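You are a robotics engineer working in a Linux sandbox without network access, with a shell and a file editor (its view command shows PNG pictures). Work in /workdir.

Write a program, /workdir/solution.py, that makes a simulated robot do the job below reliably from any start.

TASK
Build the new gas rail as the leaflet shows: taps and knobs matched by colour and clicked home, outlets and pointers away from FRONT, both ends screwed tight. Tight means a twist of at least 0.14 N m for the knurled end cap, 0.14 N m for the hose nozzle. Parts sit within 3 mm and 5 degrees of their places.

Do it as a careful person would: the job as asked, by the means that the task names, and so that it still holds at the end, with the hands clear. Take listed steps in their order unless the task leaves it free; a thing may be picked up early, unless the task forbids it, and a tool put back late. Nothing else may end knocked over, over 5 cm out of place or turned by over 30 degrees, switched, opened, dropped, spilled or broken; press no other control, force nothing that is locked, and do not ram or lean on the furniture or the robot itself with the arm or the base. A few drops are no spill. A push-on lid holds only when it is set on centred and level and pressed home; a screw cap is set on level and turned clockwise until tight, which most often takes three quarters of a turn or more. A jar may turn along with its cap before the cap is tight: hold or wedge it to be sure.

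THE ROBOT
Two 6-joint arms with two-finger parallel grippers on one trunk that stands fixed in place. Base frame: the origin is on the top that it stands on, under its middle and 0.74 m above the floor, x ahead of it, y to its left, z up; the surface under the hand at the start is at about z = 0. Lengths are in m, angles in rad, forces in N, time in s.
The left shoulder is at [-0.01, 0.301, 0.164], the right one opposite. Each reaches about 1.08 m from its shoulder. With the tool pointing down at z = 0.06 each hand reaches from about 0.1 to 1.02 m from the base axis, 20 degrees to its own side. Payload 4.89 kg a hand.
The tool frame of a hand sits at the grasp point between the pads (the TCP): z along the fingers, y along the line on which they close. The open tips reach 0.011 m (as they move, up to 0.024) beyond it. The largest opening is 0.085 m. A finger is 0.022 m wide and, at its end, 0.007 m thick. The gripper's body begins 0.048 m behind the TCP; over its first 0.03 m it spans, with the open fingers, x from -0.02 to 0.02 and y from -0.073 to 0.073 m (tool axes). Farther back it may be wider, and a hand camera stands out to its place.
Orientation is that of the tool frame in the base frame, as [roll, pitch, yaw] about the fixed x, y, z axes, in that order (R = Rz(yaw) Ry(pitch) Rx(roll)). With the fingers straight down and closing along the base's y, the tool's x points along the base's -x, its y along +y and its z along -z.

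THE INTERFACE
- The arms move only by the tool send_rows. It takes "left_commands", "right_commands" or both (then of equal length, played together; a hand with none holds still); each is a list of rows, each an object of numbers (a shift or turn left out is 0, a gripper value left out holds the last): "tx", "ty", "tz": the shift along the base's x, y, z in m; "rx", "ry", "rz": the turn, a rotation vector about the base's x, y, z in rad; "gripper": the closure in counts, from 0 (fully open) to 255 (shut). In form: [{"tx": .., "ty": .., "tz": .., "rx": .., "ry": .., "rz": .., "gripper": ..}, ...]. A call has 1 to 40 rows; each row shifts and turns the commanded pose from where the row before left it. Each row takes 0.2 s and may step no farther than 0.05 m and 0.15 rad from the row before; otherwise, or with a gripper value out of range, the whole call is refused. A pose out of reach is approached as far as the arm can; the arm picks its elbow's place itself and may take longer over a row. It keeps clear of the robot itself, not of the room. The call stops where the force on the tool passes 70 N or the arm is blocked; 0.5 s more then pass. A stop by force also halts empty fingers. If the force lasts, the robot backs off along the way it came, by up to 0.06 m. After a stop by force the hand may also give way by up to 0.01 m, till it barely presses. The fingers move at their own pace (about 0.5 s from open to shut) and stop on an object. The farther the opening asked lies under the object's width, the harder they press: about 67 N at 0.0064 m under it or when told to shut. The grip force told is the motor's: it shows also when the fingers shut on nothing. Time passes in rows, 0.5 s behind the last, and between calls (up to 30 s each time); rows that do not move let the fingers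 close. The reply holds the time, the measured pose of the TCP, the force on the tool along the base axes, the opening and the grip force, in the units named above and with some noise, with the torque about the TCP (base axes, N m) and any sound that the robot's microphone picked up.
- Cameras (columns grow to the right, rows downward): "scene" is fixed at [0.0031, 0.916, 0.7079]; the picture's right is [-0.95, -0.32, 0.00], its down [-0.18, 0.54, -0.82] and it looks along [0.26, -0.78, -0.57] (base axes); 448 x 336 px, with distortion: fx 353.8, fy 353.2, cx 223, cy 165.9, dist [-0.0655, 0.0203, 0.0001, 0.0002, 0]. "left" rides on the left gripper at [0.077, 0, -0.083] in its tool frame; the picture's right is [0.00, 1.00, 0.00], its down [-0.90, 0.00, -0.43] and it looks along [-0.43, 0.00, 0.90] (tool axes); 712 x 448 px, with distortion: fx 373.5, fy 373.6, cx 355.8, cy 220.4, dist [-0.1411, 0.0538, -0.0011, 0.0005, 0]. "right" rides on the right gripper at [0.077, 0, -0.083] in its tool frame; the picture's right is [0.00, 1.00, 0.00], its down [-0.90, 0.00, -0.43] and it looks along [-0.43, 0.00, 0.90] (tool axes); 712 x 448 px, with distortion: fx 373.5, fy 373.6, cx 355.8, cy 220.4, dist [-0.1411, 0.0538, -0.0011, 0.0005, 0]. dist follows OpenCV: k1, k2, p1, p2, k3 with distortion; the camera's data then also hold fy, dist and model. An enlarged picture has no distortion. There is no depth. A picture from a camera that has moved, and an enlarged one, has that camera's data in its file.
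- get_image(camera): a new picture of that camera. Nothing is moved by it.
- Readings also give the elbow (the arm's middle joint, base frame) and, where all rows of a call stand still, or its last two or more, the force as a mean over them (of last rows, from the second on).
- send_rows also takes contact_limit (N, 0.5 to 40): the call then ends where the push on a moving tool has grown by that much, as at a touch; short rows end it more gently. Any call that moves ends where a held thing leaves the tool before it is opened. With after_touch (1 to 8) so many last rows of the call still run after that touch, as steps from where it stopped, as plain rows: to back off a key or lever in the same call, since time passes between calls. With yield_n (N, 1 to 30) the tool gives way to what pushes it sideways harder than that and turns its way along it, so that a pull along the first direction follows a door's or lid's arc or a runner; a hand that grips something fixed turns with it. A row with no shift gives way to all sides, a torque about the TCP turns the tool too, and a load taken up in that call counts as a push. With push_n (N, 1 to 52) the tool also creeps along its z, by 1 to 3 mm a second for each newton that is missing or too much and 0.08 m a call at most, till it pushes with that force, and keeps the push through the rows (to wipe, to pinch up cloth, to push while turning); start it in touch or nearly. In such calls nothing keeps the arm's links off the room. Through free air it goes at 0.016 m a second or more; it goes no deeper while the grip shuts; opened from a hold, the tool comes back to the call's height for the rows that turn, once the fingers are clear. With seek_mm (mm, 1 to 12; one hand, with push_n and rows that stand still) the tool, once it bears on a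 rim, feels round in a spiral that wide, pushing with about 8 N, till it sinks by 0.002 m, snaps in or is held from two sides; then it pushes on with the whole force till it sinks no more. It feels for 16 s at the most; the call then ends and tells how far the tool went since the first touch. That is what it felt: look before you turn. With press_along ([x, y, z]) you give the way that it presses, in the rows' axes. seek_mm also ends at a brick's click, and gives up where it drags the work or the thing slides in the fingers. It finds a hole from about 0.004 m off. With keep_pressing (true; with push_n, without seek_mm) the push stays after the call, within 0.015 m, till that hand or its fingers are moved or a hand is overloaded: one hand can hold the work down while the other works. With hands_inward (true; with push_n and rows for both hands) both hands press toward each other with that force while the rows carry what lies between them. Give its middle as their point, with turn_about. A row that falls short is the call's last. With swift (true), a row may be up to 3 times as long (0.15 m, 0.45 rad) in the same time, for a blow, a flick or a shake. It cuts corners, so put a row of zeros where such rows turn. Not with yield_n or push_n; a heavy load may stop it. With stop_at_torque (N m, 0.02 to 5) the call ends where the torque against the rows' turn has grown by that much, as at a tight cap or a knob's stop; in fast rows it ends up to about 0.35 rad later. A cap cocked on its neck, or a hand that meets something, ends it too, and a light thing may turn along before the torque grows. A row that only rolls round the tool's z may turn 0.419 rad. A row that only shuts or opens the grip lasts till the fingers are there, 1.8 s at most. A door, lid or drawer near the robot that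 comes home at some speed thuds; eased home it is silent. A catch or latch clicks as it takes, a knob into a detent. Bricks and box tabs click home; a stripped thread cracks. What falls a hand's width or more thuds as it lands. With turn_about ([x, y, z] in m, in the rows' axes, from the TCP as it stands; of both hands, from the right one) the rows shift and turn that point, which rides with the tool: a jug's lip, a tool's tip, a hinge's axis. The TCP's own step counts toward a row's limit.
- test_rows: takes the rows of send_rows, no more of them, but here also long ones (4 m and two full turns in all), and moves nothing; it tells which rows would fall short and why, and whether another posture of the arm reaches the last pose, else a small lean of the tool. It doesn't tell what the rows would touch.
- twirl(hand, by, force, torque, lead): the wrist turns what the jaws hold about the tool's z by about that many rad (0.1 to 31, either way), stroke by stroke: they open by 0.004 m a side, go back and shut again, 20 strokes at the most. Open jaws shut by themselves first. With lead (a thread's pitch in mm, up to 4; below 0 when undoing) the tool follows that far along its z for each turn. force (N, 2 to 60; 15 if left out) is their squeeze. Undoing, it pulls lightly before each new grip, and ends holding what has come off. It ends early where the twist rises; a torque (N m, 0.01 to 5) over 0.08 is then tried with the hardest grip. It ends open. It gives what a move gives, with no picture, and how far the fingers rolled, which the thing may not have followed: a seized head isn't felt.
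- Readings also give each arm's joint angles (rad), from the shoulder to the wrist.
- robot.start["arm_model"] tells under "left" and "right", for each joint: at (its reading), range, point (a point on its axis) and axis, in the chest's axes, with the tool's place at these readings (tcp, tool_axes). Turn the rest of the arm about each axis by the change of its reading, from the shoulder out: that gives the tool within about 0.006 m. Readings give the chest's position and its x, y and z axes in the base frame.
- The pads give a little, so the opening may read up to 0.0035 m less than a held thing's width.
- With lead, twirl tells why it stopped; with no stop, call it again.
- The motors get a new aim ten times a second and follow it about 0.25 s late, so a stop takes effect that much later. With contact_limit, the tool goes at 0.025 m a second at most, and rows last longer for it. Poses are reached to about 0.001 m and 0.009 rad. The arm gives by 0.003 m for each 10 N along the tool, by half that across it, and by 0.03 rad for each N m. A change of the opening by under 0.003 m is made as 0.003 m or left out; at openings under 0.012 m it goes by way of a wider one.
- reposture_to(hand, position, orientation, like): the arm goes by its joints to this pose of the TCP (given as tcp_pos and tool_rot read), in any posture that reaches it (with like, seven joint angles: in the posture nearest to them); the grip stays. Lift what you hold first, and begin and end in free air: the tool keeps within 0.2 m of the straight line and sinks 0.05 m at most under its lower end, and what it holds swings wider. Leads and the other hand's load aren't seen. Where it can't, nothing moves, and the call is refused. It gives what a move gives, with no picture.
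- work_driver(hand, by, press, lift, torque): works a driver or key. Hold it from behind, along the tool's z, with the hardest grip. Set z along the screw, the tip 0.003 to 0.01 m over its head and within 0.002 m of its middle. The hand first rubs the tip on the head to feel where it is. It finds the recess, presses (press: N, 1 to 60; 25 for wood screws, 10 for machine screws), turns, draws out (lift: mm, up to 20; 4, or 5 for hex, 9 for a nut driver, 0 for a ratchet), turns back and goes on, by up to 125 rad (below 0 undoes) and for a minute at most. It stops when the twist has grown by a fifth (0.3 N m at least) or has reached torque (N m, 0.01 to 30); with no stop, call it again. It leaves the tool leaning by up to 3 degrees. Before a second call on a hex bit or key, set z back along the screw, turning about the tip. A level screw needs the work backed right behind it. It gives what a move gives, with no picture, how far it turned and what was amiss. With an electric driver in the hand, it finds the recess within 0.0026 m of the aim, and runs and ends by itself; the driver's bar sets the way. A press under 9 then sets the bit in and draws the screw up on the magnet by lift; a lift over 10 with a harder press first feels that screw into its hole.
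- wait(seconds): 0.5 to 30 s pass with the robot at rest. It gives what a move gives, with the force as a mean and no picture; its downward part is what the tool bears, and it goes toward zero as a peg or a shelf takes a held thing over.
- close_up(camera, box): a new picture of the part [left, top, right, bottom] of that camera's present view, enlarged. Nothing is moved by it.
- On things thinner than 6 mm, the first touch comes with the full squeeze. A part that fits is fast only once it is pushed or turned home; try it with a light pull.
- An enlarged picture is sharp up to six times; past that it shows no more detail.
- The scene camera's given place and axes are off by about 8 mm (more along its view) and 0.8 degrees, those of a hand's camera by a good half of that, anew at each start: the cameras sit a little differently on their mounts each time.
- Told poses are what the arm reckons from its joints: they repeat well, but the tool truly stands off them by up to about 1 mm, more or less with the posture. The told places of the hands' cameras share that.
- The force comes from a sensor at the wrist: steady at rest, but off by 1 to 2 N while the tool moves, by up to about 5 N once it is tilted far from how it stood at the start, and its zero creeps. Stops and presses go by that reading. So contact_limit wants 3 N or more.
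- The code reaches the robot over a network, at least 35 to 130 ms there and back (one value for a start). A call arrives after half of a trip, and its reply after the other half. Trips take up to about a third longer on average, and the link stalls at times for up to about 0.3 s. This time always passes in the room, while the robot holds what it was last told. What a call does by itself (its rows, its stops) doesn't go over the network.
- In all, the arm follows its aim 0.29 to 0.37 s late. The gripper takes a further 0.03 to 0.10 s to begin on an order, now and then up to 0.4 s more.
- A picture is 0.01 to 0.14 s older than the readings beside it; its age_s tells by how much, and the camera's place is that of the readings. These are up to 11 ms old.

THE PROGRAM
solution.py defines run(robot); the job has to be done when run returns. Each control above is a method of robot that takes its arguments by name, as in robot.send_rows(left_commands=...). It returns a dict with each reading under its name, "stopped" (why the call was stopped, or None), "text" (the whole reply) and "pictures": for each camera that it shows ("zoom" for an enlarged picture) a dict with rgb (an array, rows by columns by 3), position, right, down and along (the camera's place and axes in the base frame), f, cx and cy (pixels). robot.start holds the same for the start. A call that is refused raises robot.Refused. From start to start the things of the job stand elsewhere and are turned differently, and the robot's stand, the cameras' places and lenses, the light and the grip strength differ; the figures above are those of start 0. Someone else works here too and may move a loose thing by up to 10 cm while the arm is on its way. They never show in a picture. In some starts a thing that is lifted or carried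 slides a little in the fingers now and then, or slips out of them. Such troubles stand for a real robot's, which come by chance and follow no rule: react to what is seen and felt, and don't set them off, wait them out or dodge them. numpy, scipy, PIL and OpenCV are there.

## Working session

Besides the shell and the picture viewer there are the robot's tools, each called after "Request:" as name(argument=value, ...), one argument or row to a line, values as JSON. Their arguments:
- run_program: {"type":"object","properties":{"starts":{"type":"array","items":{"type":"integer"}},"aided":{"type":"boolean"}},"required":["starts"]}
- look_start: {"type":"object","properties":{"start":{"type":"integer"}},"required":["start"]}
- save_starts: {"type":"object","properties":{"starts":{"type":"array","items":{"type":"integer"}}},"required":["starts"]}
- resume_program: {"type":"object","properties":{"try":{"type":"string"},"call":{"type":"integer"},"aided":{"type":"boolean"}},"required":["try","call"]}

Start 0 reads:
time: 0.0
left_tcp_pos: [0.4746, 0.0229, 0.2972]
left_tool_rot: [-3.141, 0.002, -3.14]
left_ft_force: [0.0, 0.0, 0.0]
left_ft_torque: [0.0, 0.0, 0.0]
left_gripper_width: 0.0852
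left_finger_force: 0.0
left_joint angles: [0.529, 0.162, 0.0, 1.524, 1.686, 1.571, 0.529]
left_elbow: [0.1149, 0.379, 0.5829]
right_tcp_pos: [0.56, -0.3953, 0.3649]
right_tool_rot: [-3.14, 0.002, -3.14]
right_ft_force: [0.0, 0.0, 0.0]
right_ft_torque: [0.0, 0.0, 0.0]
right_gripper_width: 0.0852
right_finger_force: 0.1
right_joint angles: [-0.222, -0.023, 0.0, 1.548, 1.525, 1.573, -0.222]
right_elbow: [0.0519, -0.411, 0.5889]
chest position: [-0.0001, -0.0, 0.164]
chest axes: [[1.0, 0.0004, 0.0], [-0.0004, 1.0, 0.0], [0.0, 0.0, 1.0]]
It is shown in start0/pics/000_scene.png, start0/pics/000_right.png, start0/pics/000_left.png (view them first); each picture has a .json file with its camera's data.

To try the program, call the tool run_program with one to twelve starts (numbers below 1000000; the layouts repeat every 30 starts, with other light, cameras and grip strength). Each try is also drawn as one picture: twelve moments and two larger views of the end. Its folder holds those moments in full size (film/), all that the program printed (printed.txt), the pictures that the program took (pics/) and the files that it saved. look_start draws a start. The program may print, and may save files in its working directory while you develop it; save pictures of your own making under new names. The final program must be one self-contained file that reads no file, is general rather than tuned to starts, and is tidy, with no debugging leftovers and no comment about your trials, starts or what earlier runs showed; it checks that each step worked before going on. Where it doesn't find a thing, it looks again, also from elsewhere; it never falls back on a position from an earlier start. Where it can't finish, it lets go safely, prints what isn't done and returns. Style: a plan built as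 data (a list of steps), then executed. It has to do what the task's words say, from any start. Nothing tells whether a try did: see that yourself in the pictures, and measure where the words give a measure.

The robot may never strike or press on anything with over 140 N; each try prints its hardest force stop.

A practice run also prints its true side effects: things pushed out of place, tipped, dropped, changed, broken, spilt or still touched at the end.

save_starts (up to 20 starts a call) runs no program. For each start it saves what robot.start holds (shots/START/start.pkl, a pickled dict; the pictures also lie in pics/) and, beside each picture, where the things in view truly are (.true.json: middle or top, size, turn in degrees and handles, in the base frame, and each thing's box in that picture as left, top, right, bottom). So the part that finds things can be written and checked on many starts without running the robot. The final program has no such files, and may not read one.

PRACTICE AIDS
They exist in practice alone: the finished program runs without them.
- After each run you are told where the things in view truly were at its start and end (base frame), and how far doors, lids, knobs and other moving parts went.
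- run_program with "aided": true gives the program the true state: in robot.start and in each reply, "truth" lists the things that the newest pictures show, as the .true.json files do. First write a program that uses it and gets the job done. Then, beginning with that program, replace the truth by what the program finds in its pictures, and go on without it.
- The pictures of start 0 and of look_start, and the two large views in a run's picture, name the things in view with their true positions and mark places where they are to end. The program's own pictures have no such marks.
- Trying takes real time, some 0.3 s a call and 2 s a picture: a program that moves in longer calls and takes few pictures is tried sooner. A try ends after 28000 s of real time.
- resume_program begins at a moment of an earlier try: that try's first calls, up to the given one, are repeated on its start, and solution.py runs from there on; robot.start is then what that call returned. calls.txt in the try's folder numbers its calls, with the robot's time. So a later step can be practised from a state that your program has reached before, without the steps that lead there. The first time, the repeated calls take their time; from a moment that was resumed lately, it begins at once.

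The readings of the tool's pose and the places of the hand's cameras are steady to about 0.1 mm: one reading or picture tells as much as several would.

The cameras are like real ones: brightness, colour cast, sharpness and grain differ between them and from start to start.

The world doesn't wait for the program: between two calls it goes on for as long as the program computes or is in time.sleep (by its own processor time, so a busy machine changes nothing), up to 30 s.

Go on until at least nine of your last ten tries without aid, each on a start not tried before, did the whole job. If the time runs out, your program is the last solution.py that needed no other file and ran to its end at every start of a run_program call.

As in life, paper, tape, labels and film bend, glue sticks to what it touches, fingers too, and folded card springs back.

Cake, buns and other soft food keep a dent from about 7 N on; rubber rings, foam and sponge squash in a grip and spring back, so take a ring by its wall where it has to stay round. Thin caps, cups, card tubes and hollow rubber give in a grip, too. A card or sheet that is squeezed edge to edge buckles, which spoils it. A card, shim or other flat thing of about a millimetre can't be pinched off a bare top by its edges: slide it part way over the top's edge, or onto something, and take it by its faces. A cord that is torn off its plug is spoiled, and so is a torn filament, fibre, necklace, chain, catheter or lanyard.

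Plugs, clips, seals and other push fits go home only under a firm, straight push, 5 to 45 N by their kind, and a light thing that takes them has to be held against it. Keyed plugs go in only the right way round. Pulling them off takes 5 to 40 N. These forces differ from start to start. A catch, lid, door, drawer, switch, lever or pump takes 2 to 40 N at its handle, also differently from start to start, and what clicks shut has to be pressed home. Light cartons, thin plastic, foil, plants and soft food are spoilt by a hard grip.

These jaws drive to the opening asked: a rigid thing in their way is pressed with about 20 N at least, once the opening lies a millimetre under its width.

```bash
cd /workdir && ls -laR . | head -50 && cat start0/pics/*.json && nproc && free -g && python3 -V
```

```text
.:
total 16
drwxr-xr-x  4 agent agent 4096 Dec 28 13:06 .
drwxr-xr-x 22 root  root  4096 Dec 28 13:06 ..
drwxr-xr-x  2 agent agent 4096 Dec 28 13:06 pics
drwxr-xr-x  3 agent agent 4096 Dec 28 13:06 start0

./pics:
total 8
drwxr-xr-x 2 agent agent 4096 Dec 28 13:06 .
drwxr-xr-x 4 agent agent 4096 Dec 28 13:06 ..

./start0:
total 12
drwxr-xr-x 3 agent agent 4096 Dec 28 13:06 .
drwxr-xr-x 4 agent agent 4096 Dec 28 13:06 ..
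drwxr-xr-x 2 agent agent 4096 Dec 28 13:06 pics

./start0/pics:
total 1068
drwxr-xr-x 2 agent agent   4096 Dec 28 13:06 .
drwxr-xr-x 3 agent agent   4096 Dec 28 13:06 ..
-rw-r--r-- 1 agent agent    274 Jan  1  1970 000_left.json
-rw-r--r-- 1 agent agent 427741 Jan  1  1970 000_left.png
-rw-r--r-- 1 agent agent    276 Jan  1  1970 000_right.json
-rw-r--r-- 1 agent agent 387781 Jan  1  1970 000_right.png
-rw-r--r-- 1 agent agent    276 Jan  1  1970 000_scene.json
-rw-r--r-- 1 agent agent 250034 Jan  1  1970 000_scene.png
{"position": [0.3973, 0.0235, 0.3794], "right": [0.0007, 1.0, -0.0014], "down": [0.902, -0.0001, 0.4317], "along": [0.4317, -0.0016, -0.902], "f": 373.5, "cx": 355.8, "cy": 220.4, "fy": 373.6, "dist": [-0.1411, 0.0538, -0.0011, 0.0005, 0], "model": "radial", "age_s": 0.121}{"position": [0.4833, -0.3945, 0.4473], "right": [0.0007, 1.0, -0.0025], "down": [0.9021, 0.0004, 0.4316], "along": [0.4316, -0.0026, -0.9021], "f": 373.5, "cx": 355.8, "cy": 220.4, "fy": 373.6, "dist": [-0.1411, 0.0538, -0.0011, 0.0005, 0], "model": "radial", "age_s": 0.134}{"position": [0.0031, 0.916, 0.7079], "right": [-0.9489, -0.3157, 0.0], "down": [-0.1795, 0.5397, -0.8225], "along": [0.2596, -0.7804, -0.5688], "f": 353.8, "cx": 223.0, "cy": 165.9, "fy": 353.2, "dist": [-0.0655, 0.0203, 0.0001, 0.0002, 0], "model": "radial", "age_s": 0.114}2
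               total        used        free      shared  buff/cache   available
Mem:               3           0           3           0           0           3
Swap:              0           0           0
Python 3.13.15
```

View /workdir/start0/pics/000_scene.png

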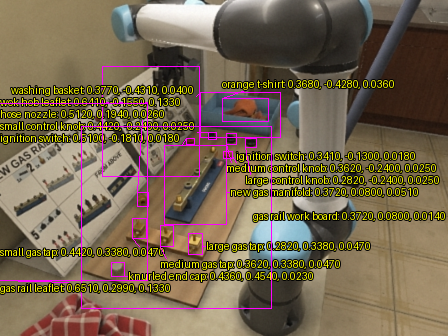

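View /workdir/start0/pics/000_left.png

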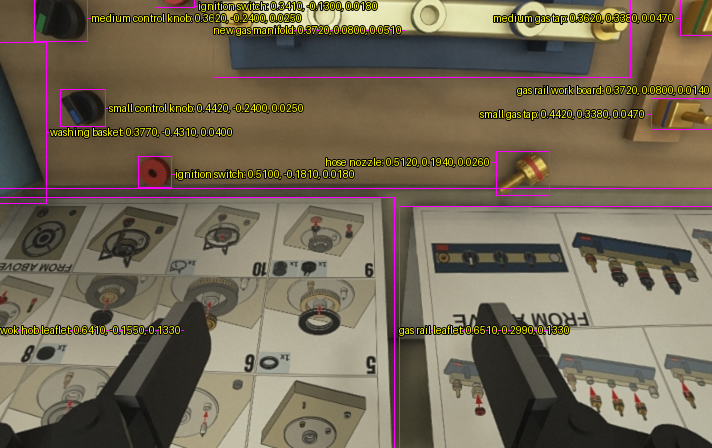

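View /workdir/start0/pics/000_right.png

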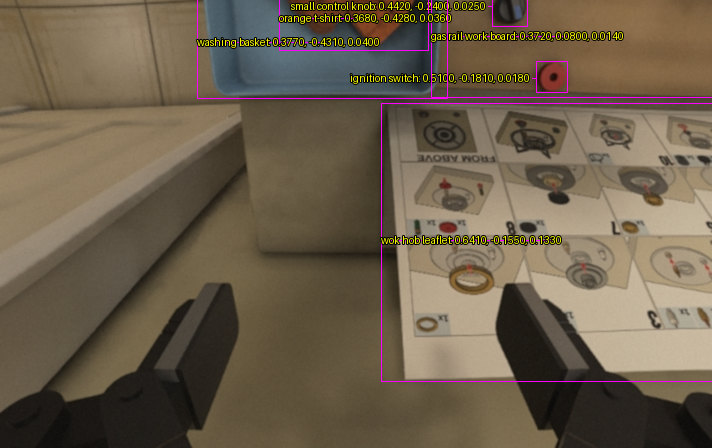

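Request:
save_starts(
  starts=[0,1,2,3,4,5,6,7,8,9,10,11,12,13,14,15,16,17,18,19],
)

```text
shots/0: start.pkl, pics/000_scene.true.json, pics/000_right.true.json, pics/000_left.true.json
shots/1: start.pkl, pics/000_scene.true.json, pics/000_right.true.json, pics/000_left.true.json
shots/2: start.pkl, pics/000_scene.true.json, pics/000_right.true.json, pics/000_left.true.json
shots/3: start.pkl, pics/000_scene.true.json, pics/000_right.true.json, pics/000_left.true.json
shots/4: start.pkl, pics/000_scene.true.json, pics/000_right.true.json, pics/000_left.true.json
shots/5: start.pkl, pics/000_scene.true.json, pics/000_right.true.json, pics/000_left.true.json
shots/6: start.pkl, pics/000_scene.true.json, pics/000_right.true.json, pics/000_left.true.json
shots/7: start.pkl, pics/000_scene.true.json, pics/000_right.true.json, pics/000_left.true.json
shots/8: start.pkl, pics/000_scene.true.json, pics/000_right.true.json, pics/000_left.true.json
shots/9: start.pkl, pics/000_scene.true.json, pics/000_right.true.json, pics/000_left.true.json
shots/10: start.pkl, pics/000_scene.true.json, pics/000_right.true.json, pics/000_left.true.json
shots/11: start.pkl, pics/000_scene.true.json, pics/000_right.true.json, pics/000_left.true.json
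shots/12: start.pkl, pics/000_scene.true.json, pics/000_right.true.json, pics/000_left.true.json
shots/13: start.pkl, pics/000_scene.true.json, pics/000_right.true.json, pics/000_left.true.json
shots/14: start.pkl, pics/000_scene.true.json, pics/000_right.true.json, pics/000_left.true.json
shots/15: start.pkl, pics/000_scene.true.json, pics/000_right.true.json, pics/000_left.true.json
shots/16: start.pkl, pics/000_scene.true.json, pics/000_right.true.json, pics/000_left.true.json
shots/17: start.pkl, pics/000_scene.true.json, pics/000_right.true.json, pics/000_left.true.json
shots/18: start.pkl, pics/000_scene.true.json, pics/000_right.true.json, pics/000_left.true.json
shots/19: start.pkl, pics/000_scene.true.json, pics/000_right.true.json, pics/000_left.true.json
```

Request:
look_start(
  start=1,
)

```text
time: 0.0
left_tcp_pos: [0.3884, -0.015, 0.3589]
left_tool_rot: [-3.141, 0.0, -3.14]
left_ft_force: [0.0, 0.0, 0.0]
left_ft_torque: [0.0, 0.0, 0.0]
left_gripper_width: 0.0852
left_finger_force: 0.1
left_joint angles: [0.675, 0.086, 0.0, 1.45, 1.538, 1.571, 0.677]
left_elbow: [0.0842, 0.392, 0.5868]
right_tcp_pos: [0.5041, -0.6055, 0.3069]
right_tool_rot: [3.141, 0.002, -3.141]
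right_ft_force: [0.0, 0.0, 0.0]
right_ft_torque: [0.0, 0.0, 0.0]
right_gripper_width: 0.0852
right_finger_force: 0.0
right_joint angles: [-0.679, -0.066, 0.0, 1.738, 1.672, 1.571, -0.679]
right_elbow: [0.0419, -0.397, 0.5879]
chest position: [-0.0003, -0.0, 0.164]
chest axes: [[1.0, 0.0004, 0.0], [-0.0004, 1.0, 0.0], [0.0, 0.0, 1.0]]
pictures: runs/002_start1/pics/000_scene.png, runs/002_start1/pics/000_right.png, runs/002_start1/pics/000_left.png
```

```bash
cd /workdir && ls -R shots/0 runs && for f in shots/0/pics/*.true.json; do echo $f; cat $f; echo; done; python3 -c "
import pickle
d=pickle.load(open('shots/0/start.pkl','rb'))
for k,v in d.items():
    if k=='pictures':
        for c,p in v.items(): print(c,{a:(b.shape if a=='rgb' else b) for a,b in p.items()})
    else: print(k,':',v)
"; pip list 2>/dev/null
```

```text
runs:
002_start1

runs/002_start1:
pics

runs/002_start1/pics:
000_left.json
000_left.png
000_right.json
000_right.png
000_scene.json
000_scene.png

shots/0:
pics
start.pkl

shots/0/pics:
000_left.json
000_left.png
000_left.true.json
000_right.json
000_right.png
000_right.true.json
000_scene.json
000_scene.png
000_scene.true.json
shots/0/pics/000_left.true.json
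{"time_s": 0.0, "things": [{"name": "ignition switch", "centre": [0.51, -0.181, 0.018], "size": [0.03, 0.029, 0.011], "yaw": -104.0, "tilt": 0, "foot_top_z": [0.012, 0.023], "box": [138, 156, 171, 187]}, {"name": "ignition switch", "centre": [0.341, -0.13, 0.018], "size": [0.03, 0.029, 0.011], "yaw": 61.0, "tilt": 0, "foot_top_z": [0.012, 0.023], "box": [155, -16, 194, 7]}, {"name": "small gas tap", "centre": [0.442, 0.338, 0.047], "size": [0.025, 0.041, 0.061], "yaw": 0.0, "tilt": 0, "foot_top_z": [0.016, 0.077], "box": [651, 98, 713, 129]}, {"name": "small control knob", "centre": [0.442, -0.24, 0.025], "size": [0.032, 0.032, 0.027], "yaw": -70.0, "tilt": 0, "foot_top_z": [0.012, 0.039], "box": [60, 89, 105, 126]}, {"name": "medium gas tap", "centre": [0.362, 0.338, 0.047], "size": [0.026, 0.042, 0.061], "yaw": 0.0, "tilt": 0, "foot_top_z": [0.016, 0.077], "box": [680, -4, 723, 35]}, {"name": "medium control knob", "centre": [0.362, -0.24, 0.025], "size": [0.037, 0.037, 0.027], "yaw": -125.0, "tilt": 0, "foot_top_z": [0.012, 0.039], "box": [34, -8, 87, 41]}, {"name": "large gas tap", "centre": [0.282, 0.338, 0.047], "size": [0.027, 0.043, 0.061], "yaw": 0.0, "tilt": 0, "foot_top_z": [0.016, 0.077]}, {"name": "large control knob", "centre": [0.282, -0.24, 0.025], "size": [0.042, 0.042, 0.027], "yaw": -80.0, "tilt": 0, "foot_top_z": [0.012, 0.039]}, {"name": "knurled end cap", "centre": [0.436, 0.454, 0.023], "size": [0.026, 0.026, 0.022], "yaw": 124.0, "tilt": 0, "foot_top_z": [0.012, 0.034]}, {"name": "hose nozzle", "centre": [0.512, 0.194, 0.026], "size": [0.027, 0.027, 0.049], "yaw": -52.0, "tilt": 90, "foot_top_z": [0.012, 0.039], "box": [496, 151, 549, 195]}, {"name": "new gas manifold", "centre": [0.372, 0.08, 0.051], "size": [0.33, 0.08, 0.078], "yaw": -90.0, "tilt":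 0, "foot_top_z": [0.012, 0.09], "box": [213, -17, 630, 77]}, {"name": "gas rail work board", "centre": [0.372, 0.08, 0.014], "size": [0.8, 0.31, 0.028], "yaw": -90.0, "tilt": 0, "foot_top_z": [0.0, 0.028], "box": [-11, -12, 724, 188]}, {"name": "wok hob leaflet", "centre": [0.641, -0.155, 0.133], "size": [0.42, 0.193, 0.265], "yaw": -90.0, "tilt": 0, "foot_top_z": [0.0, 0.265], "box": [-9, 197, 394, 459]}, {"name": "orange t-shirt", "centre": [0.368, -0.428, 0.036], "corners": [[0.268, -0.499, 0.008], [0.318, -0.529, 0.008], [0.486, -0.38, 0.012], [0.413, -0.329, 0.006]], "top_z": 0.115, "own_corners": [[0.372, -0.507, 0.005], [0.364, -0.435, 0.005], [0.466, -0.379, 0.005], [0.291, -0.483, 0.005]], "lies_open": 0.21, "neck": [0.391, -0.344, 0.009]}, {"name": "gas rail leaflet", "centre": [0.651, 0.299, 0.133], "size": [0.42, 0.193, 0.265], "yaw": -91.0, "tilt": 0, "foot_top_z": [0.0, 0.265], "box": [399, 206, 723, 459]}, {"name": "washing basket", "centre": [0.377, -0.431, 0.04], "size": [0.3, 0.214, 0.08], "yaw": 0.0, "tilt": 0, "foot_top_z": [0.0, 0.08], "box": [-9, 42, 46, 203]}]}
shots/0/pics/000_right.true.json
{"time_s": 0.0, "things": [{"name": "ignition switch", "centre": [0.51, -0.181, 0.018], "size": [0.03, 0.029, 0.011], "yaw": -104.0, "tilt": 0, "foot_top_z": [0.012, 0.023], "box": [536, 61, 567, 92]}, {"name": "ignition switch", "centre": [0.341, -0.13, 0.018], "size": [0.03, 0.029, 0.011], "yaw": 61.0, "tilt": 0, "foot_top_z": [0.012, 0.023]}, {"name": "small gas tap", "centre": [0.442, 0.338, 0.047], "size": [0.025, 0.041, 0.061], "yaw": 0.0, "tilt": 0, "foot_top_z": [0.016, 0.077]}, {"name": "small control knob", "centre": [0.442, -0.24, 0.025], "size": [0.032, 0.032, 0.027], "yaw": -70.0, "tilt": 0, "foot_top_z": [0.012, 0.039], "box": [492, -11, 527, 26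]}, {"name": "medium gas tap", "centre": [0.362, 0.338, 0.047], "size": [0.026, 0.042, 0.061], "yaw": 0.0, "tilt": 0, "foot_top_z": [0.016, 0.077]}, {"name": "medium control knob", "centre": [0.362, -0.24, 0.025], "size": [0.037, 0.037, 0.027], "yaw": -125.0, "tilt": 0, "foot_top_z": [0.012, 0.039]}, {"name": "large gas tap", "centre": [0.282, 0.338, 0.047], "size": [0.027, 0.043, 0.061], "yaw": 0.0, "tilt": 0, "foot_top_z": [0.016, 0.077]}, {"name": "large control knob", "centre": [0.282, -0.24, 0.025], "size": [0.042, 0.042, 0.027], "yaw": -80.0, "tilt": 0, "foot_top_z": [0.012, 0.039]}, {"name": "knurled end cap", "centre": [0.436, 0.454, 0.023], "size": [0.026, 0.026, 0.022], "yaw": 124.0, "tilt": 0, "foot_top_z": [0.012, 0.034]}, {"name": "hose nozzle", "centre": [0.512, 0.194, 0.026], "size": [0.027, 0.027, 0.049], "yaw": -52.0, "tilt": 90, "foot_top_z": [0.012, 0.039]}, {"name": "new gas manifold", "centre": [0.372, 0.08, 0.051], "size": [0.33, 0.08, 0.078], "yaw": -90.0, "tilt": 0, "foot_top_z": [0.012, 0.09]}, {"name": "gas rail work board", "centre": [0.372, 0.08, 0.014], "size": [0.8, 0.31, 0.028], "yaw": -90.0, "tilt": 0, "foot_top_z": [0.0, 0.028], "box": [431, -19, 724, 97]}, {"name": "wok hob leaflet", "centre": [0.641, -0.155, 0.133], "size": [0.42, 0.193, 0.265], "yaw": -90.0, "tilt": 0, "foot_top_z": [0.0, 0.265], "box": [381, 103, 721, 381]}, {"name": "orange t-shirt", "centre": [0.368, -0.428, 0.036], "corners": [[0.268, -0.499, 0.008], [0.318, -0.529, 0.008], [0.486, -0.38, 0.012], [0.413, -0.329, 0.006]], "top_z": 0.115, "own_corners": [[0.372, -0.507, 0.005], [0.364, -0.435, 0.005], [0.466, -0.379, 0.005], [0.291, -0.483, 0.005]], "lies_open": 0.21, "neck": [0.391, -0.344, 0.009], "box": [279, -19, 428, 50]}, {"name": "gas rail leaflet", "centre":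 [0.651, 0.299, 0.133], "size": [0.42, 0.193, 0.265], "yaw": -91.0, "tilt": 0, "foot_top_z": [0.0, 0.265]}, {"name": "washing basket", "centre": [0.377, -0.431, 0.04], "size": [0.3, 0.214, 0.08], "yaw": 0.0, "tilt": 0, "foot_top_z": [0.0, 0.08], "box": [197, -19, 447, 98]}]}
shots/0/pics/000_scene.true.json
{"time_s": 0.0, "things": [{"name": "ignition switch", "centre": [0.51, -0.181, 0.018], "size": [0.03, 0.029, 0.011], "yaw": -104.0, "tilt": 0, "foot_top_z": [0.012, 0.023], "box": [186, 138, 194, 144]}, {"name": "ignition switch", "centre": [0.341, -0.13, 0.018], "size": [0.03, 0.029, 0.011], "yaw": 61.0, "tilt": 0, "foot_top_z": [0.012, 0.023], "box": [223, 151, 232, 158]}, {"name": "small gas tap", "centre": [0.442, 0.338, 0.047], "size": [0.025, 0.041, 0.061], "yaw": 0.0, "tilt": 0, "foot_top_z": [0.016, 0.077], "box": [132, 218, 146, 238]}, {"name": "small control knob", "centre": [0.442, -0.24, 0.025], "size": [0.032, 0.032, 0.027], "yaw": -70.0, "tilt": 0, "foot_top_z": [0.012, 0.039], "box": [208, 132, 216, 139]}, {"name": "medium gas tap", "centre": [0.362, 0.338, 0.047], "size": [0.026, 0.042, 0.061], "yaw": 0.0, "tilt": 0, "foot_top_z": [0.016, 0.077], "box": [160, 225, 173, 246]}, {"name": "medium control knob", "centre": [0.362, -0.24, 0.025], "size": [0.037, 0.037, 0.027], "yaw": -125.0, "tilt": 0, "foot_top_z": [0.012, 0.039], "box": [226, 133, 236, 144]}, {"name": "large gas tap", "centre": [0.282, 0.338, 0.047], "size": [0.027, 0.043, 0.061], "yaw": 0.0, "tilt": 0, "foot_top_z": [0.016, 0.077], "box": [188, 233, 202, 254]}, {"name": "large control knob", "centre": [0.282, -0.24, 0.025], "size": [0.042, 0.042, 0.027], "yaw": -80.0, "tilt": 0, "foot_top_z": [0.012, 0.039], "box": [245, 138, 256, 147]}, {"name": "knurled end cap", "centre": [0.436, 0.454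, 0.023], "size": [0.026, 0.026, 0.022], "yaw": 124.0, "tilt": 0, "foot_top_z": [0.012, 0.034], "box": [111, 262, 124, 276]}, {"name": "hose nozzle", "centre": [0.512, 0.194, 0.026], "size": [0.027, 0.027, 0.049], "yaw": -52.0, "tilt": 90, "foot_top_z": [0.012, 0.039], "box": [137, 192, 148, 206]}, {"name": "new gas manifold", "centre": [0.372, 0.08, 0.051], "size": [0.33, 0.08, 0.078], "yaw": -90.0, "tilt": 0, "foot_top_z": [0.012, 0.09], "box": [164, 145, 226, 224]}, {"name": "gas rail work board", "centre": [0.372, 0.08, 0.014], "size": [0.8, 0.31, 0.028], "yaw": -90.0, "tilt": 0, "foot_top_z": [0.0, 0.028], "box": [81, 126, 271, 308]}, {"name": "wok hob leaflet", "centre": [0.641, -0.155, 0.133], "size": [0.42, 0.193, 0.265], "yaw": -90.0, "tilt": 0, "foot_top_z": [0.0, 0.265], "box": [102, 66, 199, 176]}, {"name": "orange t-shirt", "centre": [0.368, -0.428, 0.036], "corners": [[0.268, -0.499, 0.008], [0.318, -0.529, 0.008], [0.486, -0.38, 0.012], [0.413, -0.329, 0.006]], "top_z": 0.115, "own_corners": [[0.372, -0.507, 0.005], [0.364, -0.435, 0.005], [0.466, -0.379, 0.005], [0.291, -0.483, 0.005]], "lies_open": 0.21, "neck": [0.391, -0.344, 0.009], "box": [222, 98, 268, 121]}, {"name": "gas rail leaflet", "centre": [0.651, 0.299, 0.133], "size": [0.42, 0.193, 0.265], "yaw": -91.0, "tilt": 0, "foot_top_z": [0.0, 0.265], "box": [-11, 103, 147, 280]}, {"name": "washing basket", "centre": [0.377, -0.431, 0.04], "size": [0.3, 0.214, 0.08], "yaw": 0.0, "tilt": 0, "foot_top_z": [0.0, 0.08], "box": [200, 92, 280, 137]}]}
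stopped : None
text : time: 0.0
left_tcp_pos: [0.4746, 0.0229, 0.2972]
left_tool_rot: [-3.141, 0.002, -3.14]
left_ft_force: [0.0, 0.0, 0.0]
left_ft_torque: [0.0, 0.0, 0.0]
left_gripper_width: 0.0852
left_finger_force: 0.0
left_joint angles: [0.529, 0.162, 0.0, 1.524, 1.686, 1.571, 0.529]
left_elbow: [0.1149, 0.379, 0.5829]
right_tcp_pos: [0.56, -0.3953, 0.3649]
right_tool_rot: [-3.14, 0.002, -3.14]
right_ft_force: [0.0, 0.0, 0.0]
right_ft_torque: [0.0, 0.0, 0.0]
right_gripper_width: 0.0852
right_finger_force: 0.1
right_joint angles: [-0.222, -0.023, 0.0, 1.548, 1.525, 1.573, -0.222]
right_elbow: [0.0519, -0.411, 0.5889]
chest position: [-0.0001, -0.0, 0.164]
chest axes: [[1.0, 0.0004, 0.0], [-0.0004, 1.0, 0.0], [0.0, 0.0, 1.0]]
time : 0.0
left_tcp_pos : [0.4746, 0.0229, 0.2972]
left_tool_rot : [-3.141, 0.002, -3.14]
left_ft_force : [0.0, 0.0, 0.0]
left_ft_torque : [0.0, 0.0, 0.0]
left_gripper_width : 0.0852
left_finger_force : 0.0
left_joint angles : [0.529, 0.162, 0.0, 1.524, 1.686, 1.571, 0.529]
left_elbow : [0.1149, 0.379, 0.5829]
right_tcp_pos : [0.56, -0.3953, 0.3649]
right_tool_rot : [-3.14, 0.002, -3.14]
right_ft_force : [0.0, 0.0, 0.0]
right_ft_torque : [0.0, 0.0, 0.0]
right_gripper_width : 0.0852
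right_finger_force : 0.1
right_joint angles : [-0.222, -0.023, 0.0, 1.548, 1.525, 1.573, -0.222]
right_elbow : [0.0519, -0.411, 0.5889]
chest position : [-0.0001, -0.0, 0.164]
chest axes : [[1.0, 0.0004, 0.0], [-0.0004, 1.0, 0.0], [0.0, 0.0, 1.0]]
scene {'position': array([0.0031, 0.916 , 0.7079]), 'right': array([-0.9489, -0.3157,  0.    ]), 'down': array([-0.1795,  0.5397, -0.8225]), 'along': array([ 0.2596, -0.7804, -0.5688]), 'f': 353.8, 'cx': 223.0, 'cy': 165.9, 'fy': 353.2, 'dist': array([-0.0655,  0.0203,  0.0001,  0.0002,  0.    ]), 'model': 'radial', 'age_s': 0.114, 'rgb': (336, 448, 3)}
right {'position': array([ 0.4833, -0.3945,  0.4473]), 'right': array([ 7.0e-04,  1.0e+00, -2.5e-03]), 'down': array([9.021e-01, 4.000e-04, 4.316e-01]), 'along': array([ 0.4316, -0.0026, -0.9021]), 'f': 373.5, 'cx': 355.8, 'cy': 220.4, 'fy': 373.6, 'dist': array([-0.1411,  0.0538, -0.0011,  0.0005,  0.    ]), 'model': 'radial', 'age_s': 0.134, 'rgb': (448, 712, 3)}
left {'position': array([0.3973, 0.0235, 0.3794]), 'right': array([ 7.0e-04,  1.0e+00, -1.4e-03]), 'down': array([ 9.020e-01, -1.000e-04,  4.317e-01]), 'along': array([ 0.4317, -0.0016, -0.902 ]), 'f': 373.5, 'cx': 355.8, 'cy': 220.4, 'fy': 373.6, 'dist': array([-0.1411,  0.0538, -0.0011,  0.0005,  0.    ]), 'model': 'radial', 'age_s': 0.121, 'rgb': (448, 712, 3)}
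arm_model : {'left': {'at': [0.52866, 0.16197, 0.0, 1.52297, 1.68651, 1.57097, 0.52918], 'range': [[-2.96706, 2.96706], [-1.65806, 1.95477], [0.0, 0.0], [0.03491, 2.86234], [-1.15192, 4.76475], [-2.96706, 2.96706], [-3.05433, 3.05433]], 'point': [[0.06, 0.42, 0.0], [-0.0096, 0.3008, 0.0], [-0.0096, 0.3008, 0.0], [0.1156, 0.3794, 0.4195], [0.4519, 0.183, 0.3749], [0.3879, 0.0733, 0.3749], [0.4744, 0.0228, 0.2751]], 'axis': [[0.0, 0.0, -1.0], [0.5043, 0.8635, 0.0], [0.0, 0.0, 0.0], [0.5043, 0.8635, 0.0], [-0.5043, -0.8635, 0.0], [0.8635, -0.5043, 0.0018], [-0.0016, 0.0008, 1.0]], 'slides': [False, False, False, False, False, False, False], 'tcp': [0.4746, 0.0227, 0.133], 'tool_axes': [[-1.0, -0.0006, -0.0016], [-0.0006, 1.0, -0.0008], [0.0016, -0.0008, -1.0]]}, 'right': {'at': [-0.22096, -0.02286, 0.0, 1.54723, 1.52629, 1.57272, -0.22183], 'range': [[-2.96706, 2.96706], [-1.65806, 1.95477], [0.0, 0.0], [0.03491, 2.86234], [-1.15192, 4.76475], [-2.96706, 2.96706], [-3.05433, 3.05433]], 'point': [[0.06, -0.42, 0.0], [0.0902, -0.2854, 0.0], [0.0902, -0.2854, 0.0], [0.0521, -0.411, 0.4249], [0.4341, -0.4969, 0.4431], [0.462, -0.373, 0.4431], [0.5597, -0.3951, 0.3432]], 'axis': [[0.0, 0.0, 1.0], [0.2192, 0.9757, 0.0], [0.0, 0.0, 0.0], [0.2192, 0.9757, 0.0], [-0.2192, -0.9757, 0.0], [-0.9757, 0.2192, -0.0018], [0.0013, -0.0023, -1.0]], 'slides': [False, False, False, False, False, False, False], 'tcp': [0.5599, -0.3954, 0.2012], 'tool_axes': [[-1.0, -0.0008, -0.0013], [-0.0008, 1.0, -0.0023], [0.0013, -0.0023, -1.0]]}}
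```

Request:
save_starts(
  starts=[20,21,22,23,24,25,26,27,28,29],
)

```text
shots/20: start.pkl, pics/000_scene.true.json, pics/000_right.true.json, pics/000_left.true.json
shots/21: start.pkl, pics/000_scene.true.json, pics/000_right.true.json, pics/000_left.true.json
shots/22: start.pkl, pics/000_scene.true.json, pics/000_right.true.json, pics/000_left.true.json
shots/23: start.pkl, pics/000_scene.true.json, pics/000_right.true.json, pics/000_left.true.json
shots/24: start.pkl, pics/000_scene.true.json, pics/000_right.true.json, pics/000_left.true.json
shots/25: start.pkl, pics/000_scene.true.json, pics/000_right.true.json, pics/000_left.true.json
shots/26: start.pkl, pics/000_scene.true.json, pics/000_right.true.json, pics/000_left.true.json
shots/27: start.pkl, pics/000_scene.true.json, pics/000_right.true.json, pics/000_left.true.json
shots/28: start.pkl, pics/000_scene.true.json, pics/000_right.true.json, pics/000_left.true.json
shots/29: start.pkl, pics/000_scene.true.json, pics/000_right.true.json, pics/000_left.true.json
```

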